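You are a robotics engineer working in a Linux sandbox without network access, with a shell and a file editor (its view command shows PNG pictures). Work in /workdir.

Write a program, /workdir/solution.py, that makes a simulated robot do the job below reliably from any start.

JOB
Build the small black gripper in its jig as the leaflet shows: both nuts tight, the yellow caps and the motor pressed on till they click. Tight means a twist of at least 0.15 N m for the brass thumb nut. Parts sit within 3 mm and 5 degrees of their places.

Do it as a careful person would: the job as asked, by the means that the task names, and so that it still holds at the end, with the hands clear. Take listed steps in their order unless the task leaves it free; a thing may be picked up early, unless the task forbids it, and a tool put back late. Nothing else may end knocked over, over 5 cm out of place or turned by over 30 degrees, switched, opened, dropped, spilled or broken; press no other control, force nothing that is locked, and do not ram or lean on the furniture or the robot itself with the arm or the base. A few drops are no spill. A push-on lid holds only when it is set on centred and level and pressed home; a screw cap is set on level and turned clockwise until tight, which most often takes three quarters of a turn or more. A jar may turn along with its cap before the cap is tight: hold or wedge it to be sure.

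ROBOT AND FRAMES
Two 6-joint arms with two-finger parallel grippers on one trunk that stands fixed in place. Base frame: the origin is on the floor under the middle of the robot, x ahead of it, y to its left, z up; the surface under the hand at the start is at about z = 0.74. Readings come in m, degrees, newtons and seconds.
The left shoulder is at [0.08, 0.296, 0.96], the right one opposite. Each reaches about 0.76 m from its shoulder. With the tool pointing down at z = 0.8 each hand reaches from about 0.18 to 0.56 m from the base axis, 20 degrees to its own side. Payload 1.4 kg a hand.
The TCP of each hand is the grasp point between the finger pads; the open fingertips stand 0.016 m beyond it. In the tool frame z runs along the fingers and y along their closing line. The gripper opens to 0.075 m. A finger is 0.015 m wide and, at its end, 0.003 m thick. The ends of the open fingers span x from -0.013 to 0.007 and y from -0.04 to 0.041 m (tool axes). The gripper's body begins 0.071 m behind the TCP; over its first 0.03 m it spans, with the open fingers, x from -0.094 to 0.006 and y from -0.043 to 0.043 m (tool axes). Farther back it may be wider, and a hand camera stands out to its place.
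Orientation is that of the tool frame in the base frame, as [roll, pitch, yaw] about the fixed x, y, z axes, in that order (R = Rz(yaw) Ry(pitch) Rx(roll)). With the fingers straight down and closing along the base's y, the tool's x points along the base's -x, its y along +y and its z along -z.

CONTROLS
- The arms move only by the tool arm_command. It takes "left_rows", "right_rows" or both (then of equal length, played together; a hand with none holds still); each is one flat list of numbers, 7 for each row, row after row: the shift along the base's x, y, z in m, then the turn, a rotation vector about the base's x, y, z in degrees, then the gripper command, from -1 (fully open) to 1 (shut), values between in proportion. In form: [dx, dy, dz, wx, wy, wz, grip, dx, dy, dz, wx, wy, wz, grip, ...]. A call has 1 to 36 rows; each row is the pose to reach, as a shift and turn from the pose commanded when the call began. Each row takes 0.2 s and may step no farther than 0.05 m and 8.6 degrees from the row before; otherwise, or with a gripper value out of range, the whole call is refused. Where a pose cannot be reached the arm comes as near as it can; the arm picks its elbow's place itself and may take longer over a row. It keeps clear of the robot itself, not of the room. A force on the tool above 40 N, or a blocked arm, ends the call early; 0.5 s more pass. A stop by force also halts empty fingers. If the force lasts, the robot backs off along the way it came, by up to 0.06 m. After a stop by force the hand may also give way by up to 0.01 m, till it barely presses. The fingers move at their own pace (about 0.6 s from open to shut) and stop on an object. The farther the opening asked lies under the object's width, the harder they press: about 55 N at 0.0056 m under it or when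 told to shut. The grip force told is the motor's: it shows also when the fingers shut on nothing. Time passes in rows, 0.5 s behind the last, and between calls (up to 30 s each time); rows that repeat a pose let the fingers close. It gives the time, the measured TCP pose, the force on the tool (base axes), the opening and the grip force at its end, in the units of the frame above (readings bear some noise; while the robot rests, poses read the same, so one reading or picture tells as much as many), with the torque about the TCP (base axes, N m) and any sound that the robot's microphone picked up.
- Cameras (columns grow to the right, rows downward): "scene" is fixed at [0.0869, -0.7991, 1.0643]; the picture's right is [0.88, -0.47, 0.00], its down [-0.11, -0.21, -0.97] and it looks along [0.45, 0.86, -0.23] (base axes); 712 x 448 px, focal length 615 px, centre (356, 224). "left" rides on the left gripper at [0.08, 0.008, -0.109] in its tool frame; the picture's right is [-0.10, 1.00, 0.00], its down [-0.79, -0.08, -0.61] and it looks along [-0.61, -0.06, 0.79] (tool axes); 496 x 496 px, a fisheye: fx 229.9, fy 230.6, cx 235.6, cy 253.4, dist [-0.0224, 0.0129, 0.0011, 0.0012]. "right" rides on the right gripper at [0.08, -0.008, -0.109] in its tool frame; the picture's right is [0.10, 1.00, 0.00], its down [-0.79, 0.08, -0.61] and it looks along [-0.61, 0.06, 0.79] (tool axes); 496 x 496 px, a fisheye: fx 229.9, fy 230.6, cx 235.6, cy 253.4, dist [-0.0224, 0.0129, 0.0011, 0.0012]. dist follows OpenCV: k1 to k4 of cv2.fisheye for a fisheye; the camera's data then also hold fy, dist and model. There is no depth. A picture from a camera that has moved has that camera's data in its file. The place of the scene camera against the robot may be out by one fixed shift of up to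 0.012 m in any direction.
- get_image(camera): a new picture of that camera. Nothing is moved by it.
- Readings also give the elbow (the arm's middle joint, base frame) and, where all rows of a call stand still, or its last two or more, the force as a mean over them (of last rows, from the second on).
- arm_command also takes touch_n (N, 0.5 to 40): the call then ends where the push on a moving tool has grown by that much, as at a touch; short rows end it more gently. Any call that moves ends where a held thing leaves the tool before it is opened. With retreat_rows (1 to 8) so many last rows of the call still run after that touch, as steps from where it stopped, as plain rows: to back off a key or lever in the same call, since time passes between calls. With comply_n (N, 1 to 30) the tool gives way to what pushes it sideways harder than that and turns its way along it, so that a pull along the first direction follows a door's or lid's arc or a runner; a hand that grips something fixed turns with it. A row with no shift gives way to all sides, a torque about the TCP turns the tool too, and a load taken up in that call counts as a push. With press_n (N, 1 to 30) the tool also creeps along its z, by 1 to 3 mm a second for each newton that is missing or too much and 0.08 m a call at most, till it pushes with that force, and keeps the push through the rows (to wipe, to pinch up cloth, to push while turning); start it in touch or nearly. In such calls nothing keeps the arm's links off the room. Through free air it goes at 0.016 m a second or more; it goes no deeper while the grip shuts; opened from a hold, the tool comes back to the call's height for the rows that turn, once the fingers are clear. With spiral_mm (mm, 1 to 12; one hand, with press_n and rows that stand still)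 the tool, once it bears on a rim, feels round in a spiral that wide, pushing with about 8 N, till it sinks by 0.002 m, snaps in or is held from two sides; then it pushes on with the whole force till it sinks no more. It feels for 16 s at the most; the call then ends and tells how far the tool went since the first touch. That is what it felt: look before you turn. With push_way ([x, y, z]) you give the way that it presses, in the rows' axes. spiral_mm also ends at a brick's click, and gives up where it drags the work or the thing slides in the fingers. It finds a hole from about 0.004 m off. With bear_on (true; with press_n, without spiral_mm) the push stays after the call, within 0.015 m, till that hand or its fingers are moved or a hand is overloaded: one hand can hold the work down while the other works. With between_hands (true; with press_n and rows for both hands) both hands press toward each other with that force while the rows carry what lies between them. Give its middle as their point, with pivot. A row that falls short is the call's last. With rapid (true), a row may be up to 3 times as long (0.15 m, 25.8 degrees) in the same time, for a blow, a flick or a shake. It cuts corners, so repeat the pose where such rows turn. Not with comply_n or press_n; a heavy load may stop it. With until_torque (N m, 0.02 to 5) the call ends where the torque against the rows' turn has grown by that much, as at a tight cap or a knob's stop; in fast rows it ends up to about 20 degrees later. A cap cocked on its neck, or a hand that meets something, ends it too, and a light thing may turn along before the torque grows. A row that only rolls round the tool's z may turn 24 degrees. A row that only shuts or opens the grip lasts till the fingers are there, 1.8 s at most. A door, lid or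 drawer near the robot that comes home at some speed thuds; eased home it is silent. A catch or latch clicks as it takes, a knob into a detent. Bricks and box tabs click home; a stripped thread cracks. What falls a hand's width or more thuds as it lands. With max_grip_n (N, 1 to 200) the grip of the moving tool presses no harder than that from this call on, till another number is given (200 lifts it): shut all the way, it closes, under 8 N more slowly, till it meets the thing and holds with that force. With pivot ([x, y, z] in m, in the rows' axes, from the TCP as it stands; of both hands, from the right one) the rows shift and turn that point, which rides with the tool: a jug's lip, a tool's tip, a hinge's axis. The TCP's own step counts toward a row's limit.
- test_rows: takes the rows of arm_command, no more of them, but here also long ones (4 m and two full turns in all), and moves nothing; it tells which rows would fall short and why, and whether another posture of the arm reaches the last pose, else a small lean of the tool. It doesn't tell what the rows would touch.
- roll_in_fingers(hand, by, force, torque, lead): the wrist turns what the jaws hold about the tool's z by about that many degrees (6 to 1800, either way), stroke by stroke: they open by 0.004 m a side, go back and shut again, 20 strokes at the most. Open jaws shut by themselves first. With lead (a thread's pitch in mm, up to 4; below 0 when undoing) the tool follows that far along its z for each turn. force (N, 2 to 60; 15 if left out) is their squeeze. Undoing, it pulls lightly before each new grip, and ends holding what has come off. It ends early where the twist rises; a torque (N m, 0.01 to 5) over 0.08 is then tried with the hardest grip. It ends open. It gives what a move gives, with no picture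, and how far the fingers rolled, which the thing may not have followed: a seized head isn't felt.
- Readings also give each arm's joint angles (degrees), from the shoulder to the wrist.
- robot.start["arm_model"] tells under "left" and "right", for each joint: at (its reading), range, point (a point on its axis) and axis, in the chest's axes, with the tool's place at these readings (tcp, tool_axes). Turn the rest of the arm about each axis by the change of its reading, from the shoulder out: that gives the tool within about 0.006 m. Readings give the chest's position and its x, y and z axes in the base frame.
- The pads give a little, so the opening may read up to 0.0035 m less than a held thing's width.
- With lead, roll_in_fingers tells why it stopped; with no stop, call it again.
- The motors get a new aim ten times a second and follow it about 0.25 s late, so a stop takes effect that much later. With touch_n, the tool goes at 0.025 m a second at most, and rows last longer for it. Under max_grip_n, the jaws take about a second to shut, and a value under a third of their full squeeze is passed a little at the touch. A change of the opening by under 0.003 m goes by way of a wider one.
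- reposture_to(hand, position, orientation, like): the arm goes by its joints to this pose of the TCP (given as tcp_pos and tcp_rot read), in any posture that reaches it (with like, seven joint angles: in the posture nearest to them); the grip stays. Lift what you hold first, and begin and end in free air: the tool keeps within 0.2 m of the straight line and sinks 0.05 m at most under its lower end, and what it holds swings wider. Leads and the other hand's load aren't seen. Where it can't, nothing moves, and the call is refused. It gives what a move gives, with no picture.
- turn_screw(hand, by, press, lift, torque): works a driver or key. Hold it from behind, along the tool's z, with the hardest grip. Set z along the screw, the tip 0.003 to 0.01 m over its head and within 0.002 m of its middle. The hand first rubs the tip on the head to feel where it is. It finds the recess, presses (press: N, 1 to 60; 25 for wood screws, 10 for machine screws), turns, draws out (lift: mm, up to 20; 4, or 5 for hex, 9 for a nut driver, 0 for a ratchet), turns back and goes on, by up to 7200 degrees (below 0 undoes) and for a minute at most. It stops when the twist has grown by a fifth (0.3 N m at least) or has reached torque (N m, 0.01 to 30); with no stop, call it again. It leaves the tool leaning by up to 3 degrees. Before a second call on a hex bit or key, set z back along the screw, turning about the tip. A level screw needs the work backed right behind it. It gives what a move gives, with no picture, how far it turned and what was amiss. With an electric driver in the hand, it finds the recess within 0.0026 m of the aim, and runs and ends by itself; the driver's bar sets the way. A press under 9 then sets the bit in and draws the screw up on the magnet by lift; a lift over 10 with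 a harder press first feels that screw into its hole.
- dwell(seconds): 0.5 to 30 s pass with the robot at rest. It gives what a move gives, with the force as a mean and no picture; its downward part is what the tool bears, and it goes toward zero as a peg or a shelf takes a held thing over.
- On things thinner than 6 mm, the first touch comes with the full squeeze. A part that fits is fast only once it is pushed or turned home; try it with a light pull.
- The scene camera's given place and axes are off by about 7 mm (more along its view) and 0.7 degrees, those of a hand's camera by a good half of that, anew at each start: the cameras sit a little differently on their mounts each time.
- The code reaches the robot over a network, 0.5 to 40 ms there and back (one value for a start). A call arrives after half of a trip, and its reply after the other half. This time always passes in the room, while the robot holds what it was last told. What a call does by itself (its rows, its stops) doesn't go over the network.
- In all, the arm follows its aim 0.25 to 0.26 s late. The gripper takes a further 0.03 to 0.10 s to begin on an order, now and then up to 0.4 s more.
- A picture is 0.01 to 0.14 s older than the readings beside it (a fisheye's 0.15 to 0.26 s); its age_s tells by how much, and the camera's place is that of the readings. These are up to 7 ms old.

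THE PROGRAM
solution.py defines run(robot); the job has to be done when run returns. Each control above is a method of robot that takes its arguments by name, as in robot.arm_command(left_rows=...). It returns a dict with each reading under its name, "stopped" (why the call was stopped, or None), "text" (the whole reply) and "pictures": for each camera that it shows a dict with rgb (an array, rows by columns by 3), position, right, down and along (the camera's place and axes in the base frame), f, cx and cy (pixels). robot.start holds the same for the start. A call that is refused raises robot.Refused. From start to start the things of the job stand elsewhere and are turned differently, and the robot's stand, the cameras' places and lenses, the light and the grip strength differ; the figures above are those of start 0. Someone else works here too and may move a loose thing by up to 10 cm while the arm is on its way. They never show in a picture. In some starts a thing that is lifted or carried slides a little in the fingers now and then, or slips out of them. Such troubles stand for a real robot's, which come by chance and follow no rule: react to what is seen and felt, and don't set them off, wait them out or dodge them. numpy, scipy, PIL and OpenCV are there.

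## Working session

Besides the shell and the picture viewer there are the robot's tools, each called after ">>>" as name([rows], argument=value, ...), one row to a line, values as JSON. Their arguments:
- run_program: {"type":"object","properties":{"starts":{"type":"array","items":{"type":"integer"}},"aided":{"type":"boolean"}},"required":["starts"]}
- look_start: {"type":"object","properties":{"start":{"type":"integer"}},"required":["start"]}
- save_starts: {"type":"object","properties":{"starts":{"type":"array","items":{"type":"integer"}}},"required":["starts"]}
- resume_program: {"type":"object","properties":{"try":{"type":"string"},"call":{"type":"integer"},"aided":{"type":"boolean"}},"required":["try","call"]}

Start 0 reads:
time_s: 0.0
left_tcp_pos: [0.3181, 0.2354, 1.005]
left_tcp_rot: [179.7, 0.0, -180.0]
left_wrist_force: [-0.7, 0.9, -0.8]
left_moment: [0.04, 0.02, -0.04]
left_gripper_width: 0.0751
left_grasp_force: 0.1
left_joint angles: [12.2, 8.3, 0.0, 90.0, 81.8, 90.3, 12.3]
left_elbow: [0.1171, 0.2879, 1.221]
right_tcp_pos: [0.3214, -0.0908, 0.9621]
right_tcp_rot: [-179.8, 0.0, -179.8]
right_wrist_force: [-0.4, 0.0, 0.3]
right_moment: [-0.02, -0.05, 0.03]
right_gripper_width: 0.0751
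right_grasp_force: 0.1
right_joint angles: [34.5, 21.9, 0.0, 82.5, 75.7, 90.2, 34.2]
right_elbow: [0.157, -0.2328, 1.2051]
chest position: [-0.0003, -0.0, 0.9602]
chest axes: [[1.0, 0.0, 0.0], [0.0, 1.0, 0.0], [0.0, 0.0, 1.0]]
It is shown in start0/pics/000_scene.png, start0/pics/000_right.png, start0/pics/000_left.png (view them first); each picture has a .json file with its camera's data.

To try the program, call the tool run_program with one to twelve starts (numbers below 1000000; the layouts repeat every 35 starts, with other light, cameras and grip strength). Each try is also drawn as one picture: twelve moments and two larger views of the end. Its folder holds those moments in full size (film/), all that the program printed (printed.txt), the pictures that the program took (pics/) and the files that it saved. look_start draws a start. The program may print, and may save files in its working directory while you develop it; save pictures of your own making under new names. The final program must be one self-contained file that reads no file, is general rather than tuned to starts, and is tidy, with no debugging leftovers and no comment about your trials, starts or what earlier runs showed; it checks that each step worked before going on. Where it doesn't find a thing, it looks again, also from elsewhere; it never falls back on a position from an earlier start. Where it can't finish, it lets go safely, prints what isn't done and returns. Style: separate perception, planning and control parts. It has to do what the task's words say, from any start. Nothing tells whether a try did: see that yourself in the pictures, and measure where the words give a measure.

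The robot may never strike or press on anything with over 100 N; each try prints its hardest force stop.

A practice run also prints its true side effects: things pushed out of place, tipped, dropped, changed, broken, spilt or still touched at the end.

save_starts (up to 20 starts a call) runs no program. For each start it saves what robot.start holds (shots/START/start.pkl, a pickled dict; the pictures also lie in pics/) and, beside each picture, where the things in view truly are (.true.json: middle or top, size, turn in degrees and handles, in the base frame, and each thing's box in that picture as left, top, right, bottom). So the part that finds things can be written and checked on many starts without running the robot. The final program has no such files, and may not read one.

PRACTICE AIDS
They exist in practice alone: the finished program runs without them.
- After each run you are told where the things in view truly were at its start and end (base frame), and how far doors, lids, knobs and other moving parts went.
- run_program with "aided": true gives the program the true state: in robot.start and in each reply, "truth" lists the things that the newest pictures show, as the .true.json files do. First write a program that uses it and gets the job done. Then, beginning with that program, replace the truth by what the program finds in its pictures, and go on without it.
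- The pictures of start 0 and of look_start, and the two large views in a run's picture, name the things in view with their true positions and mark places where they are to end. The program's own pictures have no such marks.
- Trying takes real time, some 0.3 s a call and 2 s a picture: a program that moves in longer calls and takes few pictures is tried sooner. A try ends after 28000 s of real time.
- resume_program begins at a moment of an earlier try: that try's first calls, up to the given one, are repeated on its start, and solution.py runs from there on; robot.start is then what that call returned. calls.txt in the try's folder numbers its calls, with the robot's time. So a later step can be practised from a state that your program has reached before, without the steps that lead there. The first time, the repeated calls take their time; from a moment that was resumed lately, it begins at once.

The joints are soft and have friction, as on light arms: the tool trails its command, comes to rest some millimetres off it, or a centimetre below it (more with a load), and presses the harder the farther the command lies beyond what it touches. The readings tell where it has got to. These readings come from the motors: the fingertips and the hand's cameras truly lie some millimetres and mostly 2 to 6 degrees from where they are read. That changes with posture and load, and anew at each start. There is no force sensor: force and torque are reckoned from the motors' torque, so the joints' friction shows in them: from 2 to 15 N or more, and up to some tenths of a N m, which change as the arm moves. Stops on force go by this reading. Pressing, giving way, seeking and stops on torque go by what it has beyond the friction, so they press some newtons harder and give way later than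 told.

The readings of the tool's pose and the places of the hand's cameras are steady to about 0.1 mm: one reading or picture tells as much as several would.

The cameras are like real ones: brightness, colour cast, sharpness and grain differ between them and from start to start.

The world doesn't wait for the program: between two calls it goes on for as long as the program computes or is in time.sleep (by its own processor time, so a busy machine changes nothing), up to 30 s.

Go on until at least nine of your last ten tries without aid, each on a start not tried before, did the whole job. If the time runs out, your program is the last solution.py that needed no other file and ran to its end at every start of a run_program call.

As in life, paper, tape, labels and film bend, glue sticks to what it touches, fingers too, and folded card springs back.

```bash
cd /workdir; ls -laR . | head -50; cat start0/pics/*.json; nproc; free -g
```

```text
.:
total 16
drwxr-xr-x  4 agent agent 4096 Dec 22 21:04 .
drwxr-xr-x 22 root  root  4096 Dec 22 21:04 ..
drwxr-xr-x  2 agent agent 4096 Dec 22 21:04 pics
drwxr-xr-x  3 agent agent 4096 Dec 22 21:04 start0

./pics:
total 8
drwxr-xr-x 2 agent agent 4096 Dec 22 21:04 .
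drwxr-xr-x 4 agent agent 4096 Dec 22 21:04 ..

./start0:
total 12
drwxr-xr-x 3 agent agent 4096 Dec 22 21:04 .
drwxr-xr-x 4 agent agent 4096 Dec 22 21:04 ..
drwxr-xr-x 2 agent agent 4096 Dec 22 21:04 pics

./start0/pics:
total 1092
drwxr-xr-x 2 agent agent   4096 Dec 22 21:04 .
drwxr-xr-x 3 agent agent   4096 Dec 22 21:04 ..
-rw-r--r-- 1 agent agent    273 Jan  1  1970 000_left.json
-rw-r--r-- 1 agent agent 328900 Jan  1  1970 000_left.png
-rw-r--r-- 1 agent agent    274 Jan  1  1970 000_right.json
-rw-r--r-- 1 agent agent 295077 Jan  1  1970 000_right.png
-rw-r--r-- 1 agent agent    197 Jan  1  1970 000_scene.json
-rw-r--r-- 1 agent agent 463377 Jan  1  1970 000_scene.png
{"position": [0.2383, 0.2421, 1.1142], "right": [0.0972, 0.9953, 0.0044], "down": [0.7869, -0.0795, 0.612], "along": [0.6094, -0.056, -0.7909], "f": 229.9, "cx": 235.6, "cy": 253.4, "fy": 230.6, "dist": [-0.0224, 0.0129, 0.0011, 0.0012], "model": "fisheye", "age_s": 0.219}{"position": [0.2418, -0.0985, 1.0713], "right": [-0.1016, 0.9948, -0.0037], "down": [0.7859, 0.0825, 0.6129], "along": [0.61, 0.0593, -0.7902], "f": 229.9, "cx": 235.6, "cy": 253.4, "fy": 230.6, "dist": [-0.0224, 0.0129, 0.0011, 0.0012], "model": "fisheye", "age_s": 0.191}{"position": [0.0869, -0.7991, 1.0643], "right": [0.884, -0.4675, 0.0], "down": [-0.109, -0.2062, -0.9724], "along": [0.4546, 0.8596, -0.2332], "f": 615.4, "cx": 356.0, "cy": 224.0, "age_s": 0.038}2
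               total        used        free      shared  buff/cache   available
Mem:               3           0           3           0           0           3
Swap:              0           0           0
```

View /workdir/start0/pics/000_scene.png

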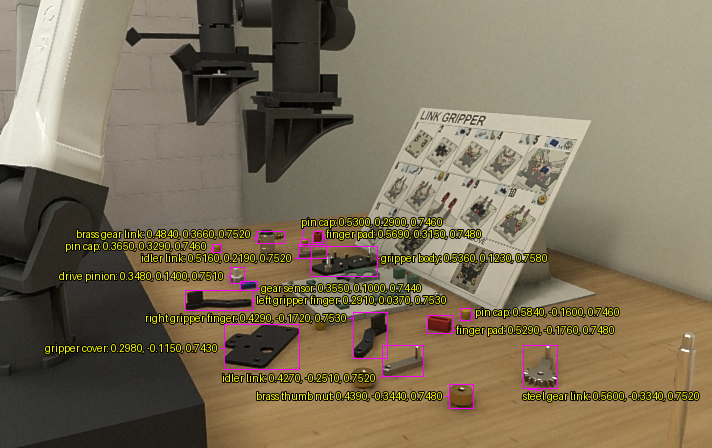

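View /workdir/start0/pics/000_right.png

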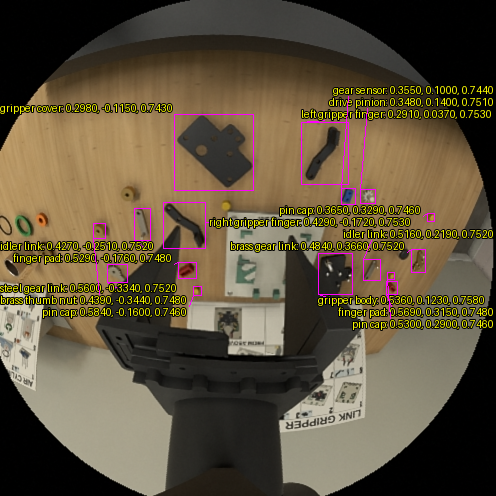

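View /workdir/start0/pics/000_left.png

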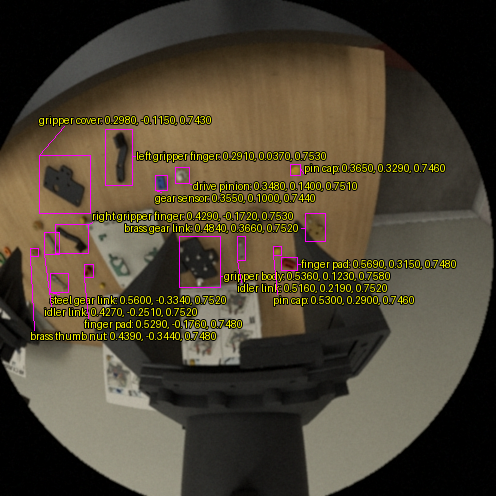

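>>> save_starts(starts=[0,1,2,3,4,5,6,7,8,9,10,11,12,13,14,15,16,17,18,19])

```text
shots/0: start.pkl, pics/000_scene.true.json, pics/000_right.true.json, pics/000_left.true.json
shots/1: start.pkl, pics/000_scene.true.json, pics/000_right.true.json, pics/000_left.true.json
shots/2: start.pkl, pics/000_scene.true.json, pics/000_right.true.json, pics/000_left.true.json
shots/3: start.pkl, pics/000_scene.true.json, pics/000_right.true.json, pics/000_left.true.json
shots/4: start.pkl, pics/000_scene.true.json, pics/000_right.true.json, pics/000_left.true.json
shots/5: start.pkl, pics/000_scene.true.json, pics/000_right.true.json, pics/000_left.true.json
shots/6: start.pkl, pics/000_scene.true.json, pics/000_right.true.json, pics/000_left.true.json
shots/7: start.pkl, pics/000_scene.true.json, pics/000_right.true.json, pics/000_left.true.json
shots/8: start.pkl, pics/000_scene.true.json, pics/000_right.true.json, pics/000_left.true.json
shots/9: start.pkl, pics/000_scene.true.json, pics/000_right.true.json, pics/000_left.true.json
shots/10: start.pkl, pics/000_scene.true.json, pics/000_right.true.json, pics/000_left.true.json
shots/11: start.pkl, pics/000_scene.true.json, pics/000_right.true.json, pics/000_left.true.json
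shots/12: start.pkl, pics/000_scene.true.json, pics/000_right.true.json, pics/000_left.true.json
shots/13: start.pkl, pics/000_scene.true.json, pics/000_right.true.json, pics/000_left.true.json
shots/14: start.pkl, pics/000_scene.true.json, pics/000_right.true.json, pics/000_left.true.json
shots/15: start.pkl, pics/000_scene.true.json, pics/000_right.true.json, pics/000_left.true.json
shots/16: start.pkl, pics/000_scene.true.json, pics/000_right.true.json, pics/000_left.true.json
shots/17: start.pkl, pics/000_scene.true.json, pics/000_right.true.json, pics/000_left.true.json
shots/18: start.pkl, pics/000_scene.true.json, pics/000_right.true.json, pics/000_left.true.json
shots/19: start.pkl, pics/000_scene.true.json, pics/000_right.true.json, pics/000_left.true.json
```

```bash
cd /workdir; ls -R shots | head -30; cat shots/0/pics/*scene*.true.json; python3 -c "import cv2,scipy,numpy,sys;print(cv2.__version__,scipy.__version__,numpy.__version__,sys.version)"; pip list 2>/dev/null; which gcc g++ cc
```

```text
shots:
0
1
10
11
12
13
14
15
16
17
18
19
2
3
4
5
6
7
8
9

shots/0:
pics
start.pkl

shots/0/pics:
000_left.json
000_left.png
000_left.true.json
{"time_s": 0.0, "things": [{"name": "gripper body", "centre": [0.536, 0.123, 0.758], "size": [0.11, 0.093, 0.035], "yaw": 13.0, "tilt": 0, "foot_top_z": [0.74, 0.775], "box": [311, 246, 377, 276]}, {"name": "brass gear link", "centre": [0.484, 0.366, 0.752], "size": [0.066, 0.035, 0.024], "yaw": -152.0, "tilt": 0, "foot_top_z": [0.74, 0.764], "box": [257, 231, 284, 243]}, {"name": "idler link", "centre": [0.516, 0.219, 0.752], "size": [0.055, 0.013, 0.024], "yaw": 177.0, "tilt": 0, "foot_top_z": [0.74, 0.764], "box": [298, 244, 326, 258]}, {"name": "left gripper finger", "centre": [0.291, 0.037, 0.753], "size": [0.042, 0.09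, 0.025], "yaw": 92.0, "tilt": 0, "foot_top_z": [0.74, 0.765], "box": [185, 290, 252, 310]}, {"name": "finger pad", "centre": [0.569, 0.315, 0.748], "size": [0.015, 0.03, 0.016], "yaw": 148.0, "tilt": 0, "foot_top_z": [0.74, 0.756], "box": [313, 231, 322, 242]}, {"name": "steel gear link", "centre": [0.56, -0.334, 0.752], "size": [0.066, 0.035, 0.024], "yaw": 36.0, "tilt": 0, "foot_top_z": [0.74, 0.764], "box": [523, 345, 557, 388]}, {"name": "idler link", "centre": [0.427, -0.251, 0.752], "size": [0.055, 0.013, 0.024], "yaw": 6.0, "tilt": 0, "foot_top_z": [0.74, 0.764], "box": [382, 345, 423, 376]}, {"name": "right gripper finger", "centre": [0.429, -0.172, 0.753], "size": [0.042, 0.09, 0.025], "yaw": -69.0, "tilt": 0, "foot_top_z": [0.74, 0.765], "box": [353, 312, 387, 358]}, {"name": "finger pad", "centre": [0.529, -0.176, 0.748], "size": [0.015, 0.03, 0.016], "yaw": 38.0, "tilt": 0, "foot_top_z": [0.74, 0.756], "box": [427, 315, 452, 333]}, {"name": "drive pinion", "centre": [0.348, 0.14, 0.751], "size": [0.023, 0.023, 0.022], "yaw": 93.0, "tilt": 0, "foot_top_z": [0.74, 0.762], "box": [230, 267, 244, 283]}, {"name": "gear sensor", "centre": [0.355, 0.1, 0.744], "size": [0.024, 0.014, 0.008], "yaw": 176.0, "tilt": 0, "foot_top_z": [0.74, 0.748], "box": [240, 281, 257, 290]}, {"name": "gripper cover", "centre": [0.298, -0.115, 0.743], "size": [0.11, 0.074, 0.006], "yaw": 46.0, "tilt": 0, "foot_top_z": [0.74, 0.746], "box": [224, 324, 299, 369]}, {"name": "pin cap", "centre": [0.365, 0.329, 0.746], "size": [0.014, 0.014, 0.013], "yaw": 79.0, "tilt": 0, "foot_top_z": [0.74, 0.753], "box": [213, 244, 221, 252]}, {"name": "pin cap", "centre": [0.53, 0.29, 0.746], "size": [0.014, 0.014, 0.013], "yaw": -152.0, "tilt": 0, "foot_top_z": [0.74, 0.753], "box": [301, 239, 308, 246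]}, {"name": "brass thumb nut", "centre": [0.439, -0.344, 0.748], "size": [0.024, 0.024, 0.016], "yaw": 112.0, "tilt": 0, "foot_top_z": [0.74, 0.756], "box": [449, 384, 473, 408]}, {"name": "pin cap", "centre": [0.584, -0.16, 0.746], "size": [0.014, 0.014, 0.013], "yaw": -115.0, "tilt": 0, "foot_top_z": [0.74, 0.753], "box": [460, 308, 471, 320]}]}4.12.0 1.16.1 2.3.5 3.13.15 (main, Aug  5 2026, 12:25:43) [GCC 15.3.0]which: no gcc in (/usr/local/sbin:/usr/local/bin:/usr/sbin:/usr/bin:/sbin:/bin)
which: no g++ in (/usr/local/sbin:/usr/local/bin:/usr/sbin:/usr/bin:/sbin:/bin)
which: no cc in (/usr/local/sbin:/usr/local/bin:/usr/sbin:/usr/bin:/sbin:/bin)
```

```bash
cd /workdir; python3 -c "
import cv2,numpy as np
ims=[cv2.imread(f'shots/{i}/pics/000_scene.png') for i in range(6)]
cv2.imwrite('/tmp/a.png',np.vstack([np.hstack(ims[i:i+2]) for i in range(0,6,2)]))
im=ims[0][90:330,340:610]
cv2.imwrite('/tmp/b.png',cv2.resize(im,None,fx=5,fy=5,interpolation=cv2.INTER_CUBIC))
"
```

```text
(no output)
```

View /tmp/a.png

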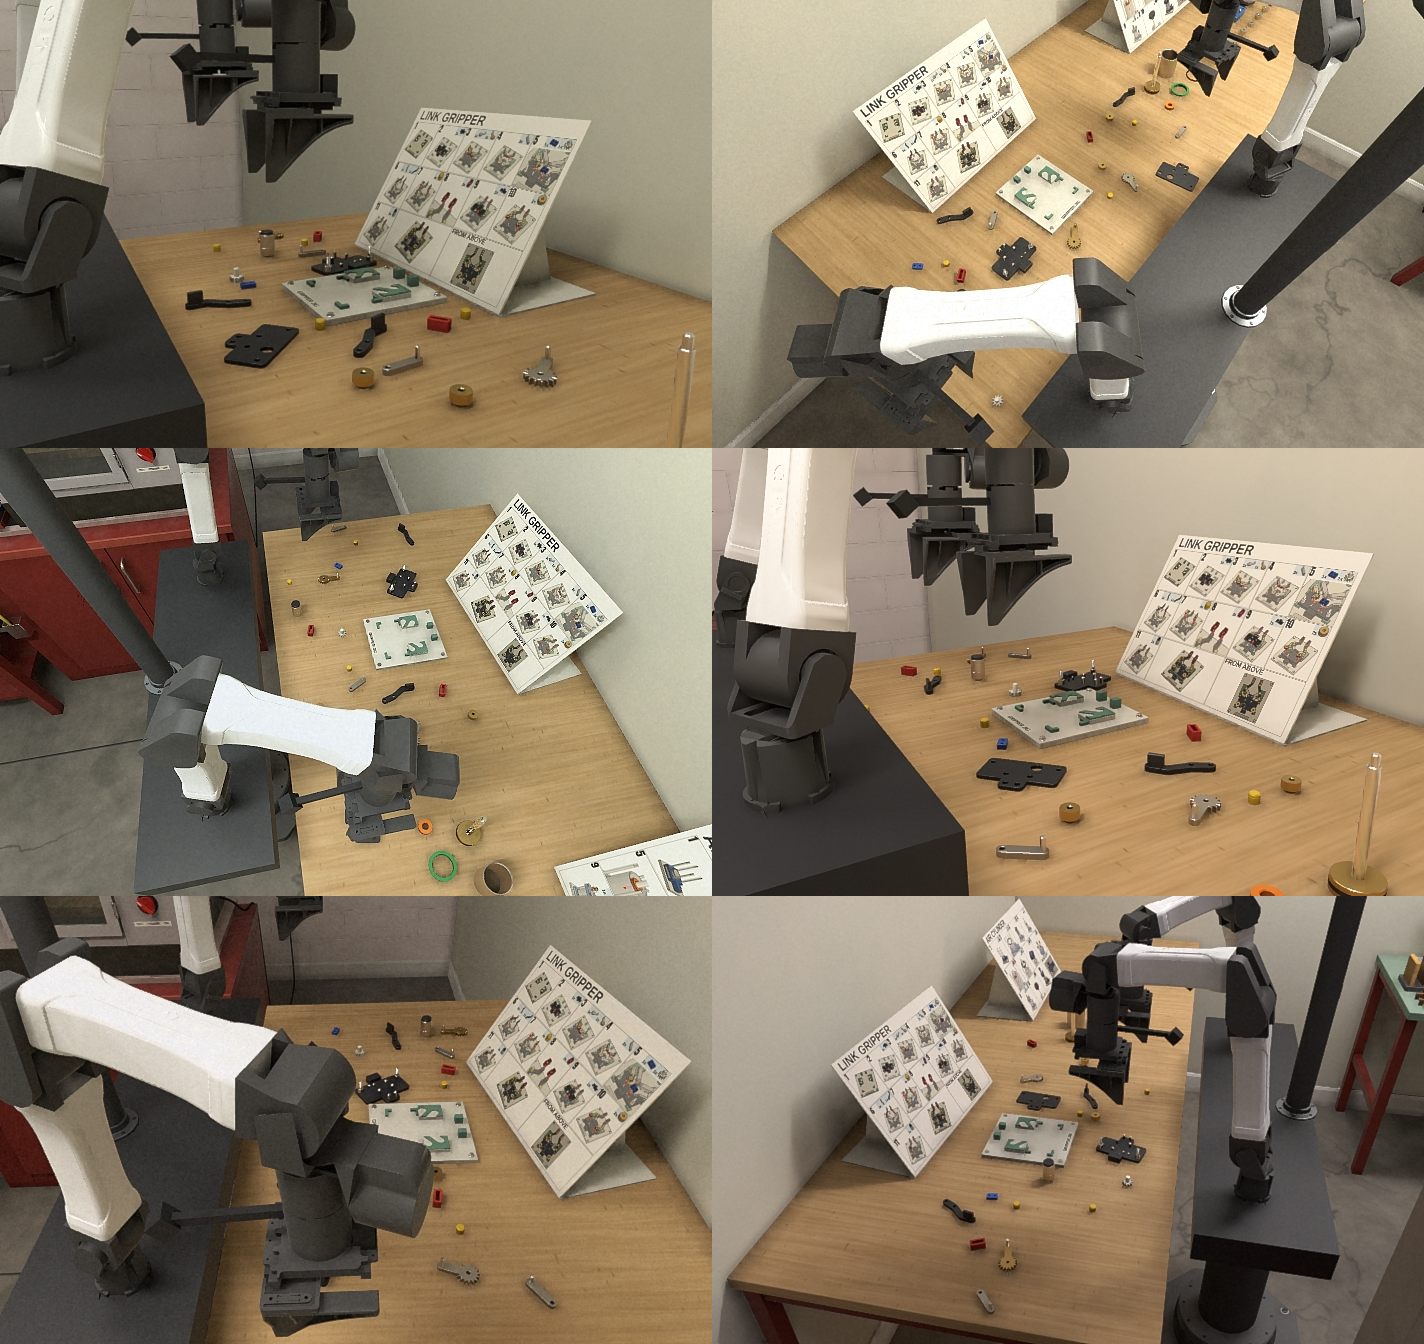

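View /tmp/b.png

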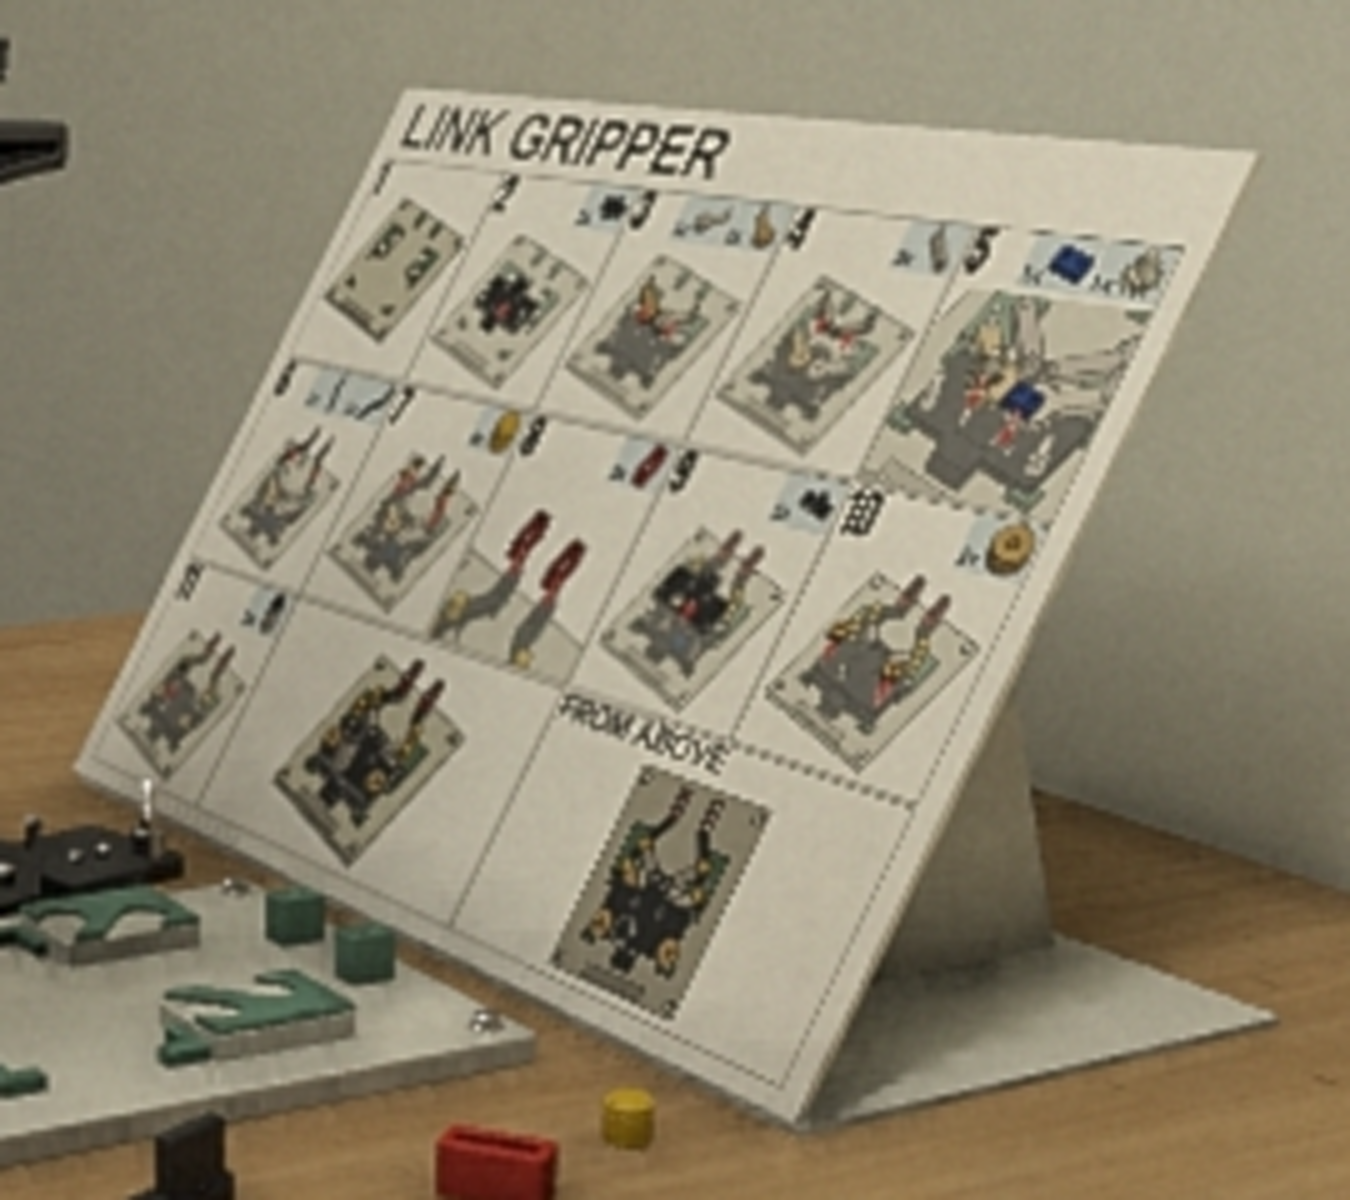

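```bash
cd /workdir; mkdir -p dev; cat > solution.py <<'EOF'
import numpy as np, pickle, time
from scipy.spatial.transform import Rotation as Rot
def R_of(rpy): return Rot.from_euler('xyz',rpy,degrees=True).as_matrix()
DOWN=np.diag([-1.,1,-1])
def Rz(a): return Rot.from_euler('z',a,degrees=True).as_matrix()
def Ry(a): return Rot.from_euler('y',a,degrees=True).as_matrix()
class B:
    def __init__(s,robot):
        s.r=robot; s.last=robot.start; s.log=[]
        s.p={h:np.array(s.last[h+'_tcp_pos']) for h in('left','right')}
        s.R={h:R_of(s.last[h+'_tcp_rot']) for h in('left','right')}
        s.g={h:-1 for h in s.p}
    def go(s,h,p,R,g=None,**k):
        if g is not None: s.g[h]=g
        d=np.array(p)-s.p[h]; w=Rot.from_matrix(R@s.R[h].T).as_rotvec(degrees=True)
        n=int(max(np.linalg.norm(d)/0.03,np.linalg.norm(w)/7,1))+1
        rows=[]
        for i in list(range(1,n+1))+[n,n]: rows+=list(d*i/n)+list(w*i/n)+[s.g[h]]
        o=s.r.arm_command(**{h+'_rows':[float(x) for x in rows]},**k)
        s.p[h]=np.array(p,float); s.R[h]=R; s.last=o
        print(h,'cmd',p,'got',o[h+'_tcp_pos'],o[h+'_tcp_rot'],o[h+'_wrist_force'],o['stopped'],list(o['pictures']),o['time_s'])
        return o
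    def pic(s,h,tag):
        o=s.r.get_image(camera=h); s.log.append((tag,h,o)); return o
def run(robot):
    print(dir(robot))
    b=B(robot)
    print(robot.start.get('truth'))
    o=b.go('left',[0.32,0.3,1.0],DOWN); print(o['text']); print(o.keys())
    o=b.pic('left','a'); print(o['text']); print(o.keys())
    # leaflet
    for y in (-0.14,-0.05,0.05):
      for x,z in ((0.56,0.87),(0.6,0.95)):
        b.go('right',[x,y,z],Rz(0)@Ry(-55)@DOWN); b.pic('right','leaf')
    for x,y,z in ((0.48,-0.03,0.9),(0.48,-0.03,0.83),(0.52,-0.03,0.83),(0.44,-0.03,0.83)):
        b.go('right',[x,y,z],DOWN); o=b.pic('right','jig'); print(o.get('truth'))
    pickle.dump(b.log,open('log.pkl','wb'))
EOF
```

```text
(no output)
```

>>> run_program(starts=[0], aided=true)

```text
start 0: the program ran to its end; ended at 18 s after 22 calls; force stops 0; side effects: none; picture: runs/002_start0/film.png
truly, at the start (base frame, m): gripper body middle [0.536, 0.123, 0.758], turned 13.0 degrees; brass gear link middle [0.484, 0.366, 0.752], turned -152.0 degrees; idler link middle [0.516, 0.219, 0.752], turned 177.0 degrees; left gripper finger middle [0.291, 0.037, 0.753], turned 92.0 degrees; finger pad middle [0.569, 0.315, 0.748], turned 148.0 degrees; steel gear link middle [0.56, -0.334, 0.752], turned 36.0 degrees; idler link middle [0.427, -0.251, 0.752], turned 6.0 degrees; right gripper finger middle [0.429, -0.172, 0.753], turned -69.0 degrees; finger pad middle [0.529, -0.176, 0.748], turned 38.0 degrees; drive pinion middle [0.348, 0.14, 0.751], turned 93.0 degrees; gear sensor middle [0.355, 0.1, 0.744], turned 176.0 degrees; gripper cover middle [0.298, -0.115, 0.743], turned 46.0 degrees; pin cap middle [0.365, 0.329, 0.746], turned 79.0 degrees; pin cap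 middle [0.53, 0.29, 0.746], turned -152.0 degrees; brass thumb nut middle [0.439, -0.344, 0.748], turned 112.0 degrees; pin cap middle [0.584, -0.16, 0.746], turned -115.0 degrees
truly, at the end (base frame, m): gripper body middle [0.536, 0.123, 0.758], turned 13.0 degrees; brass gear link middle [0.484, 0.366, 0.752], turned -152.0 degrees; idler link middle [0.516, 0.219, 0.752], turned 177.0 degrees; left gripper finger middle [0.291, 0.037, 0.753], turned 92.0 degrees; finger pad middle [0.569, 0.315, 0.748], turned 148.0 degrees; steel gear link middle [0.56, -0.334, 0.752], turned 36.0 degrees; idler link middle [0.427, -0.251, 0.752], turned 6.0 degrees; right gripper finger middle [0.429, -0.172, 0.753], turned -69.0 degrees; finger pad middle [0.529, -0.176, 0.748], turned 38.0 degrees; drive pinion middle [0.348, 0.14, 0.751], turned 93.0 degrees; gear sensor middle [0.355, 0.1, 0.744], turned 176.0 degrees; gripper cover middle [0.298, -0.115, 0.743], turned 46.0 degrees; pin cap middle [0.365, 0.329, 0.746], turned 79.0 degrees; pin cap middle [0.53, 0.29, 0.746], turned -152.0 degrees; brass thumb nut middle [0.439, -0.344, 0.748], turned 112.0 degrees; pin cap middle [0.584, -0.16, 0.746], turned -115.0 degrees
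0.746], 'size': [0.014, 0.014, 0.013], 'yaw': -115.0, 'tilt': 0, 'foot_top_z': [0.74, 0.753]}]
right cmd [0.44, -0.03, 0.83] got [0.5229, 0.0315, 0.8652] [-179.8, 43.0, -179.5] [2.2, 1.3, 0.5] None [] 17.6
[{'name': 'gripper body', 'centre': [0.536, 0.123, 0.758], 'size': [0.11, 0.093, 0.035], 'yaw': 13.0, 'tilt': 0, 'foot_top_z': [0.74, 0.775]}, {'name': 'brass gear link', 'centre': [0.484, 0.366, 0.752], 'size': [0.066, 0.035, 0.024], 'yaw': -152.0, 'tilt': 0, 'foot_top_z': [0.74, 0.764]}, {'name': 'idler link', 'centre': [0.516, 0.219, 0.752], 'size': [0.055, 0.013, 0.024], 'yaw': 177.0, 'tilt': 0, 'foot_top_z': [0.74, 0.764]}, {'name': 'left gripper finger', 'centre': [0.291, 0.037, 0.753], 'size': [0.042, 0.09, 0.025], 'yaw': 92.0, 'tilt': 0, 'foot_top_z': [0.74, 0.765]}, {'name': 'finger pad', 'centre': [0.569, 0.315, 0.748], 'size': [0.015, 0.03, 0.016], 'yaw': 148.0, 'tilt': 0, 'foot_top_z': [0.74, 0.756]}, {'name': 'steel gear link', 'centre': [0.56, -0.334, 0.752], 'size': [0.066, 0.035, 0.024], 'yaw': 36.0, 'tilt': 0, 'foot_top_z': [0.74, 0.764]}, {'name': 'idler link', 'centre': [0.427, -0.251, 0.752], 'size': [0.055, 0.013, 0.024], 'yaw': 6.0, 'tilt': 0, 'foot_top_z': [0.74, 0.764]}, {'name': 'right gripper finger', 'centre': [0.429, -0.172, 0.753], 'size': [0.042, 0.09, 0.025], 'yaw': -69.0, 'tilt': 0, 'foot_top_z': [0.74, 0.765]}, {'name': 'finger pad', 'centre': [0.529, -0.176, 0.748], 'size': [0.015, 0.03, 0.016], 'yaw': 38.0, 'tilt': 0, 'foot_top_z': [0.74, 0.756]}, {'name': 'drive pinion', 'centre': [0.348, 0.14, 0.751], 'size': [0.023, 0.023, 0.022], 'yaw': 93.0, 'tilt': 0, 'foot_top_z': [0.74, 0.762]}, {'name': 'gear sensor', 'centre': [0.355, 0.1, 0.744], 'size': [0.024, 0.014, 0.008], 'yaw': 176.0, 'tilt': 0, 'foot_top_z': [0.74, 0.748]}, {'name':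 'gripper cover', 'centre': [0.298, -0.115, 0.743], 'size': [0.11, 0.074, 0.006], 'yaw': 46.0, 'tilt': 0, 'foot_top_z': [0.74, 0.746]}, {'name': 'pin cap', 'centre': [0.365, 0.329, 0.746], 'size': [0.014, 0.014, 0.013], 'yaw': 79.0, 'tilt': 0, 'foot_top_z': [0.74, 0.753]}, {'name': 'pin cap', 'centre': [0.53, 0.29, 0.746], 'size': [0.014, 0.014, 0.013], 'yaw': -152.0, 'tilt': 0, 'foot_top_z': [0.74, 0.753]}, {'name': 'brass thumb nut', 'centre': [0.439, -0.344, 0.748], 'size': [0.024, 0.024, 0.016], 'yaw': 112.0, 'tilt': 0, 'foot_top_z': [0.74, 0.756]}, {'name': 'pin cap', 'centre': [0.584, -0.16, 0.746], 'size': [0.014, 0.014, 0.013], 'yaw': -115.0, 'tilt': 0, 'foot_top_z': [0.74, 0.753]}]
```

```bash
cd /workdir; ls -R runs/002_start0 | head -80; grep -v "^\[{'name" runs/002_start0/printed.txt; cat runs/002_start0/calls.txt | cut -c1-200
```

```text
runs/002_start0:
calls.txt
film
film.png
log.pkl
pics
printed.txt
solution.py

runs/002_start0/film:
00_0s.png
01_0s.png
02_6s.png
03_6s.png
04_6s.png
05_11s.png
06_11s.png
07_18s.png
08_18s.png
09_18s.png
10_18s.png
11_18s.png

runs/002_start0/pics:
000_left.json
000_left.png
000_right.json
000_right.png
000_scene.json
000_scene.png
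002_left.json
002_left.png
004_right.json
004_right.png
007_right.json
007_right.png
009_right.json
009_right.png
011_right.json
011_right.png
014_right.json
014_right.png
016_right.json
016_right.png
018_right.json
018_right.png
020_right.json
020_right.png
022_right.json
022_right.png
025_right.json
025_right.png
['Refused', '__class__', '__delattr__', '__dict__', '__dir__', '__doc__', '__eq__', '__firstlineno__', '__format__', '__ge__', '__getattr__', '__getattribute__', '__getstate__', '__gt__', '__hash__', '__init__', '__init_subclass__', '__le__', '__lt__', '__module__', '__ne__', '__new__', '__reduce__', '__reduce_ex__', '__repr__', '__setattr__', '__sizeof__', '__static_attributes__', '__str__', '__subclasshook__', '__weakref__', '_answer', '_n', 'start']
left cmd [0.32, 0.3, 1.0] got [0.3187, 0.2991, 0.9987] [179.9, -0.3, -179.8] [0.8, -0.6, 0.4] None [] 1.6
time_s: 1.6
left_tcp_pos: [0.3187, 0.2991, 0.9987]
left_tcp_rot: [179.9, -0.3, -179.8]
left_wrist_force: [0.8, -0.6, 0.4]
left_mean force: [1.46, -0.94, 0.78]
left_moment: [0.0, 0.02, 0.03]
left_gripper_width: 0.0751
left_grasp_force: 0.1
left_joint angles: [0.2, 7.0, 0.0, 92.9, 80.4, 90.1, 0.4]
left_elbow: [0.1124, 0.3001, 1.2221]
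right_tcp_pos: [0.3214, -0.0908, 0.9621]
right_tcp_rot: [-179.8, 0.0, -179.7]
right_wrist_force: [0.1, -0.2, -1.0]
right_mean force: [0.38, -0.32, -0.13]
right_moment: [0.04, -0.02, 0.01]
right_gripper_width: 0.0751
right_grasp_force: 0.1
right_joint angles: [34.5, 21.9, 0.0, 82.5, 75.7, 90.2, 34.2]
right_elbow: [0.157, -0.2328, 1.2051]
left joints allow a turn about the tool's z of: [120.0, -120.0]
chest position: [-0.0003, -0.0, 0.9602]
chest axes: [[1.0, 0.0, 0.0], [0.0, 1.0, 0.0], [0.0, 0.0, 1.0]]
dict_keys(['stopped', 'text', 'time_s', 'left_tcp_pos', 'left_tcp_rot', 'left_wrist_force', 'left_mean force', 'left_moment', 'left_gripper_width', 'left_grasp_force', 'left_joint angles', 'left_elbow', 'right_tcp_pos', 'right_tcp_rot', 'right_wrist_force', 'right_mean force', 'right_moment', 'right_gripper_width', 'right_grasp_force', 'right_joint angles', 'right_elbow', "left joints allow a turn about the tool's z of", 'chest position', 'chest axes', 'truth', 'pictures'])
taken
dict_keys(['stopped', 'text', 'taken', 'truth', 'pictures'])
right cmd [0.56, -0.14, 0.87] got [0.5607, -0.1366, 0.8729] [179.1, 55.2, 179.7] [-1.0, 0.3, 1.3] None [] 4.3
right cmd [0.6, -0.14, 0.95] got [0.6007, -0.1403, 0.9526] [179.6, 55.3, 179.6] [-1.0, -0.8, -0.1] None [] 5.8
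right cmd [0.56, -0.05, 0.87] got [0.5593, -0.0512, 0.8749] [179.7, 55.0, -179.8] [0.3, -0.2, 1.1] None [] 7.7
right cmd [0.6, -0.05, 0.95] got [0.5979, -0.049, 0.9559] [179.4, 55.5, 179.6] [-1.8, -0.9, -1.2] None [] 9.3
right cmd [0.56, 0.05, 0.87] got [0.559, 0.0486, 0.8726] [-179.5, 54.7, -179.1] [-1.3, -1.8, 1.2] None [] 11.2
right cmd [0.6, 0.05, 0.95] got [0.6006, 0.0495, 0.9531] [179.7, 55.4, 179.7] [-7.1, -4.5, -2.3] None [] 12.7
right cmd [0.48, -0.03, 0.9] got [0.5746, 0.0319, 0.9424] [180.0, 43.9, -179.7] [-1.7, -1.2, -0.3] None [] 13.6
right cmd [0.48, -0.03, 0.83] got [0.5724, 0.0325, 0.864] [-179.2, 43.0, -179.3] [2.0, 1.2, -0.8] None [] 15.2
right cmd [0.52, -0.03, 0.83] got [0.6024, 0.0333, 0.874] [179.6, 43.9, 179.6] [-2.1, -1.6, 0.9] None [] 16.1
right cmd [0.44, -0.03, 0.83] got [0.5229, 0.0315, 0.8652] [-179.8, 43.0, -179.5] [2.2, 1.3, 0.5] None [] 17.6
1 1.6 s arm_command
2 1.6 s get_image
3 4.3 s arm_command
4 4.3 s get_image
5 5.8 s arm_command
6 5.8 s get_image
7 7.7 s arm_command
8 7.7 s get_image
9 9.3 s arm_command
10 9.3 s get_image
11 11.2 s arm_command
12 11.2 s get_image
13 12.7 s arm_command
14 12.7 s get_image
15 13.6 s arm_command
16 13.6 s get_image
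17 15.2 s arm_command
18 15.2 s get_image
19 16.1 s arm_command
20 16.1 s get_image
21 17.6 s arm_command
22 17.6 s get_image
```

View /workdir/runs/002_start0/film.png

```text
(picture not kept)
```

```bash
cd /workdir; python3 -c "
import cv2,numpy as np
ims=[cv2.rotate(cv2.imread(f'runs/002_start0/pics/{i:03d}_right.png'),cv2.ROTATE_180) for i in (4,7,9,11,14,16,18,20,22)]
cv2.imwrite('/tmp/a.png',np.vstack([np.hstack(ims[i:i+3]) for i in range(0,9,3)]))
"
```

```text
(no output)
```

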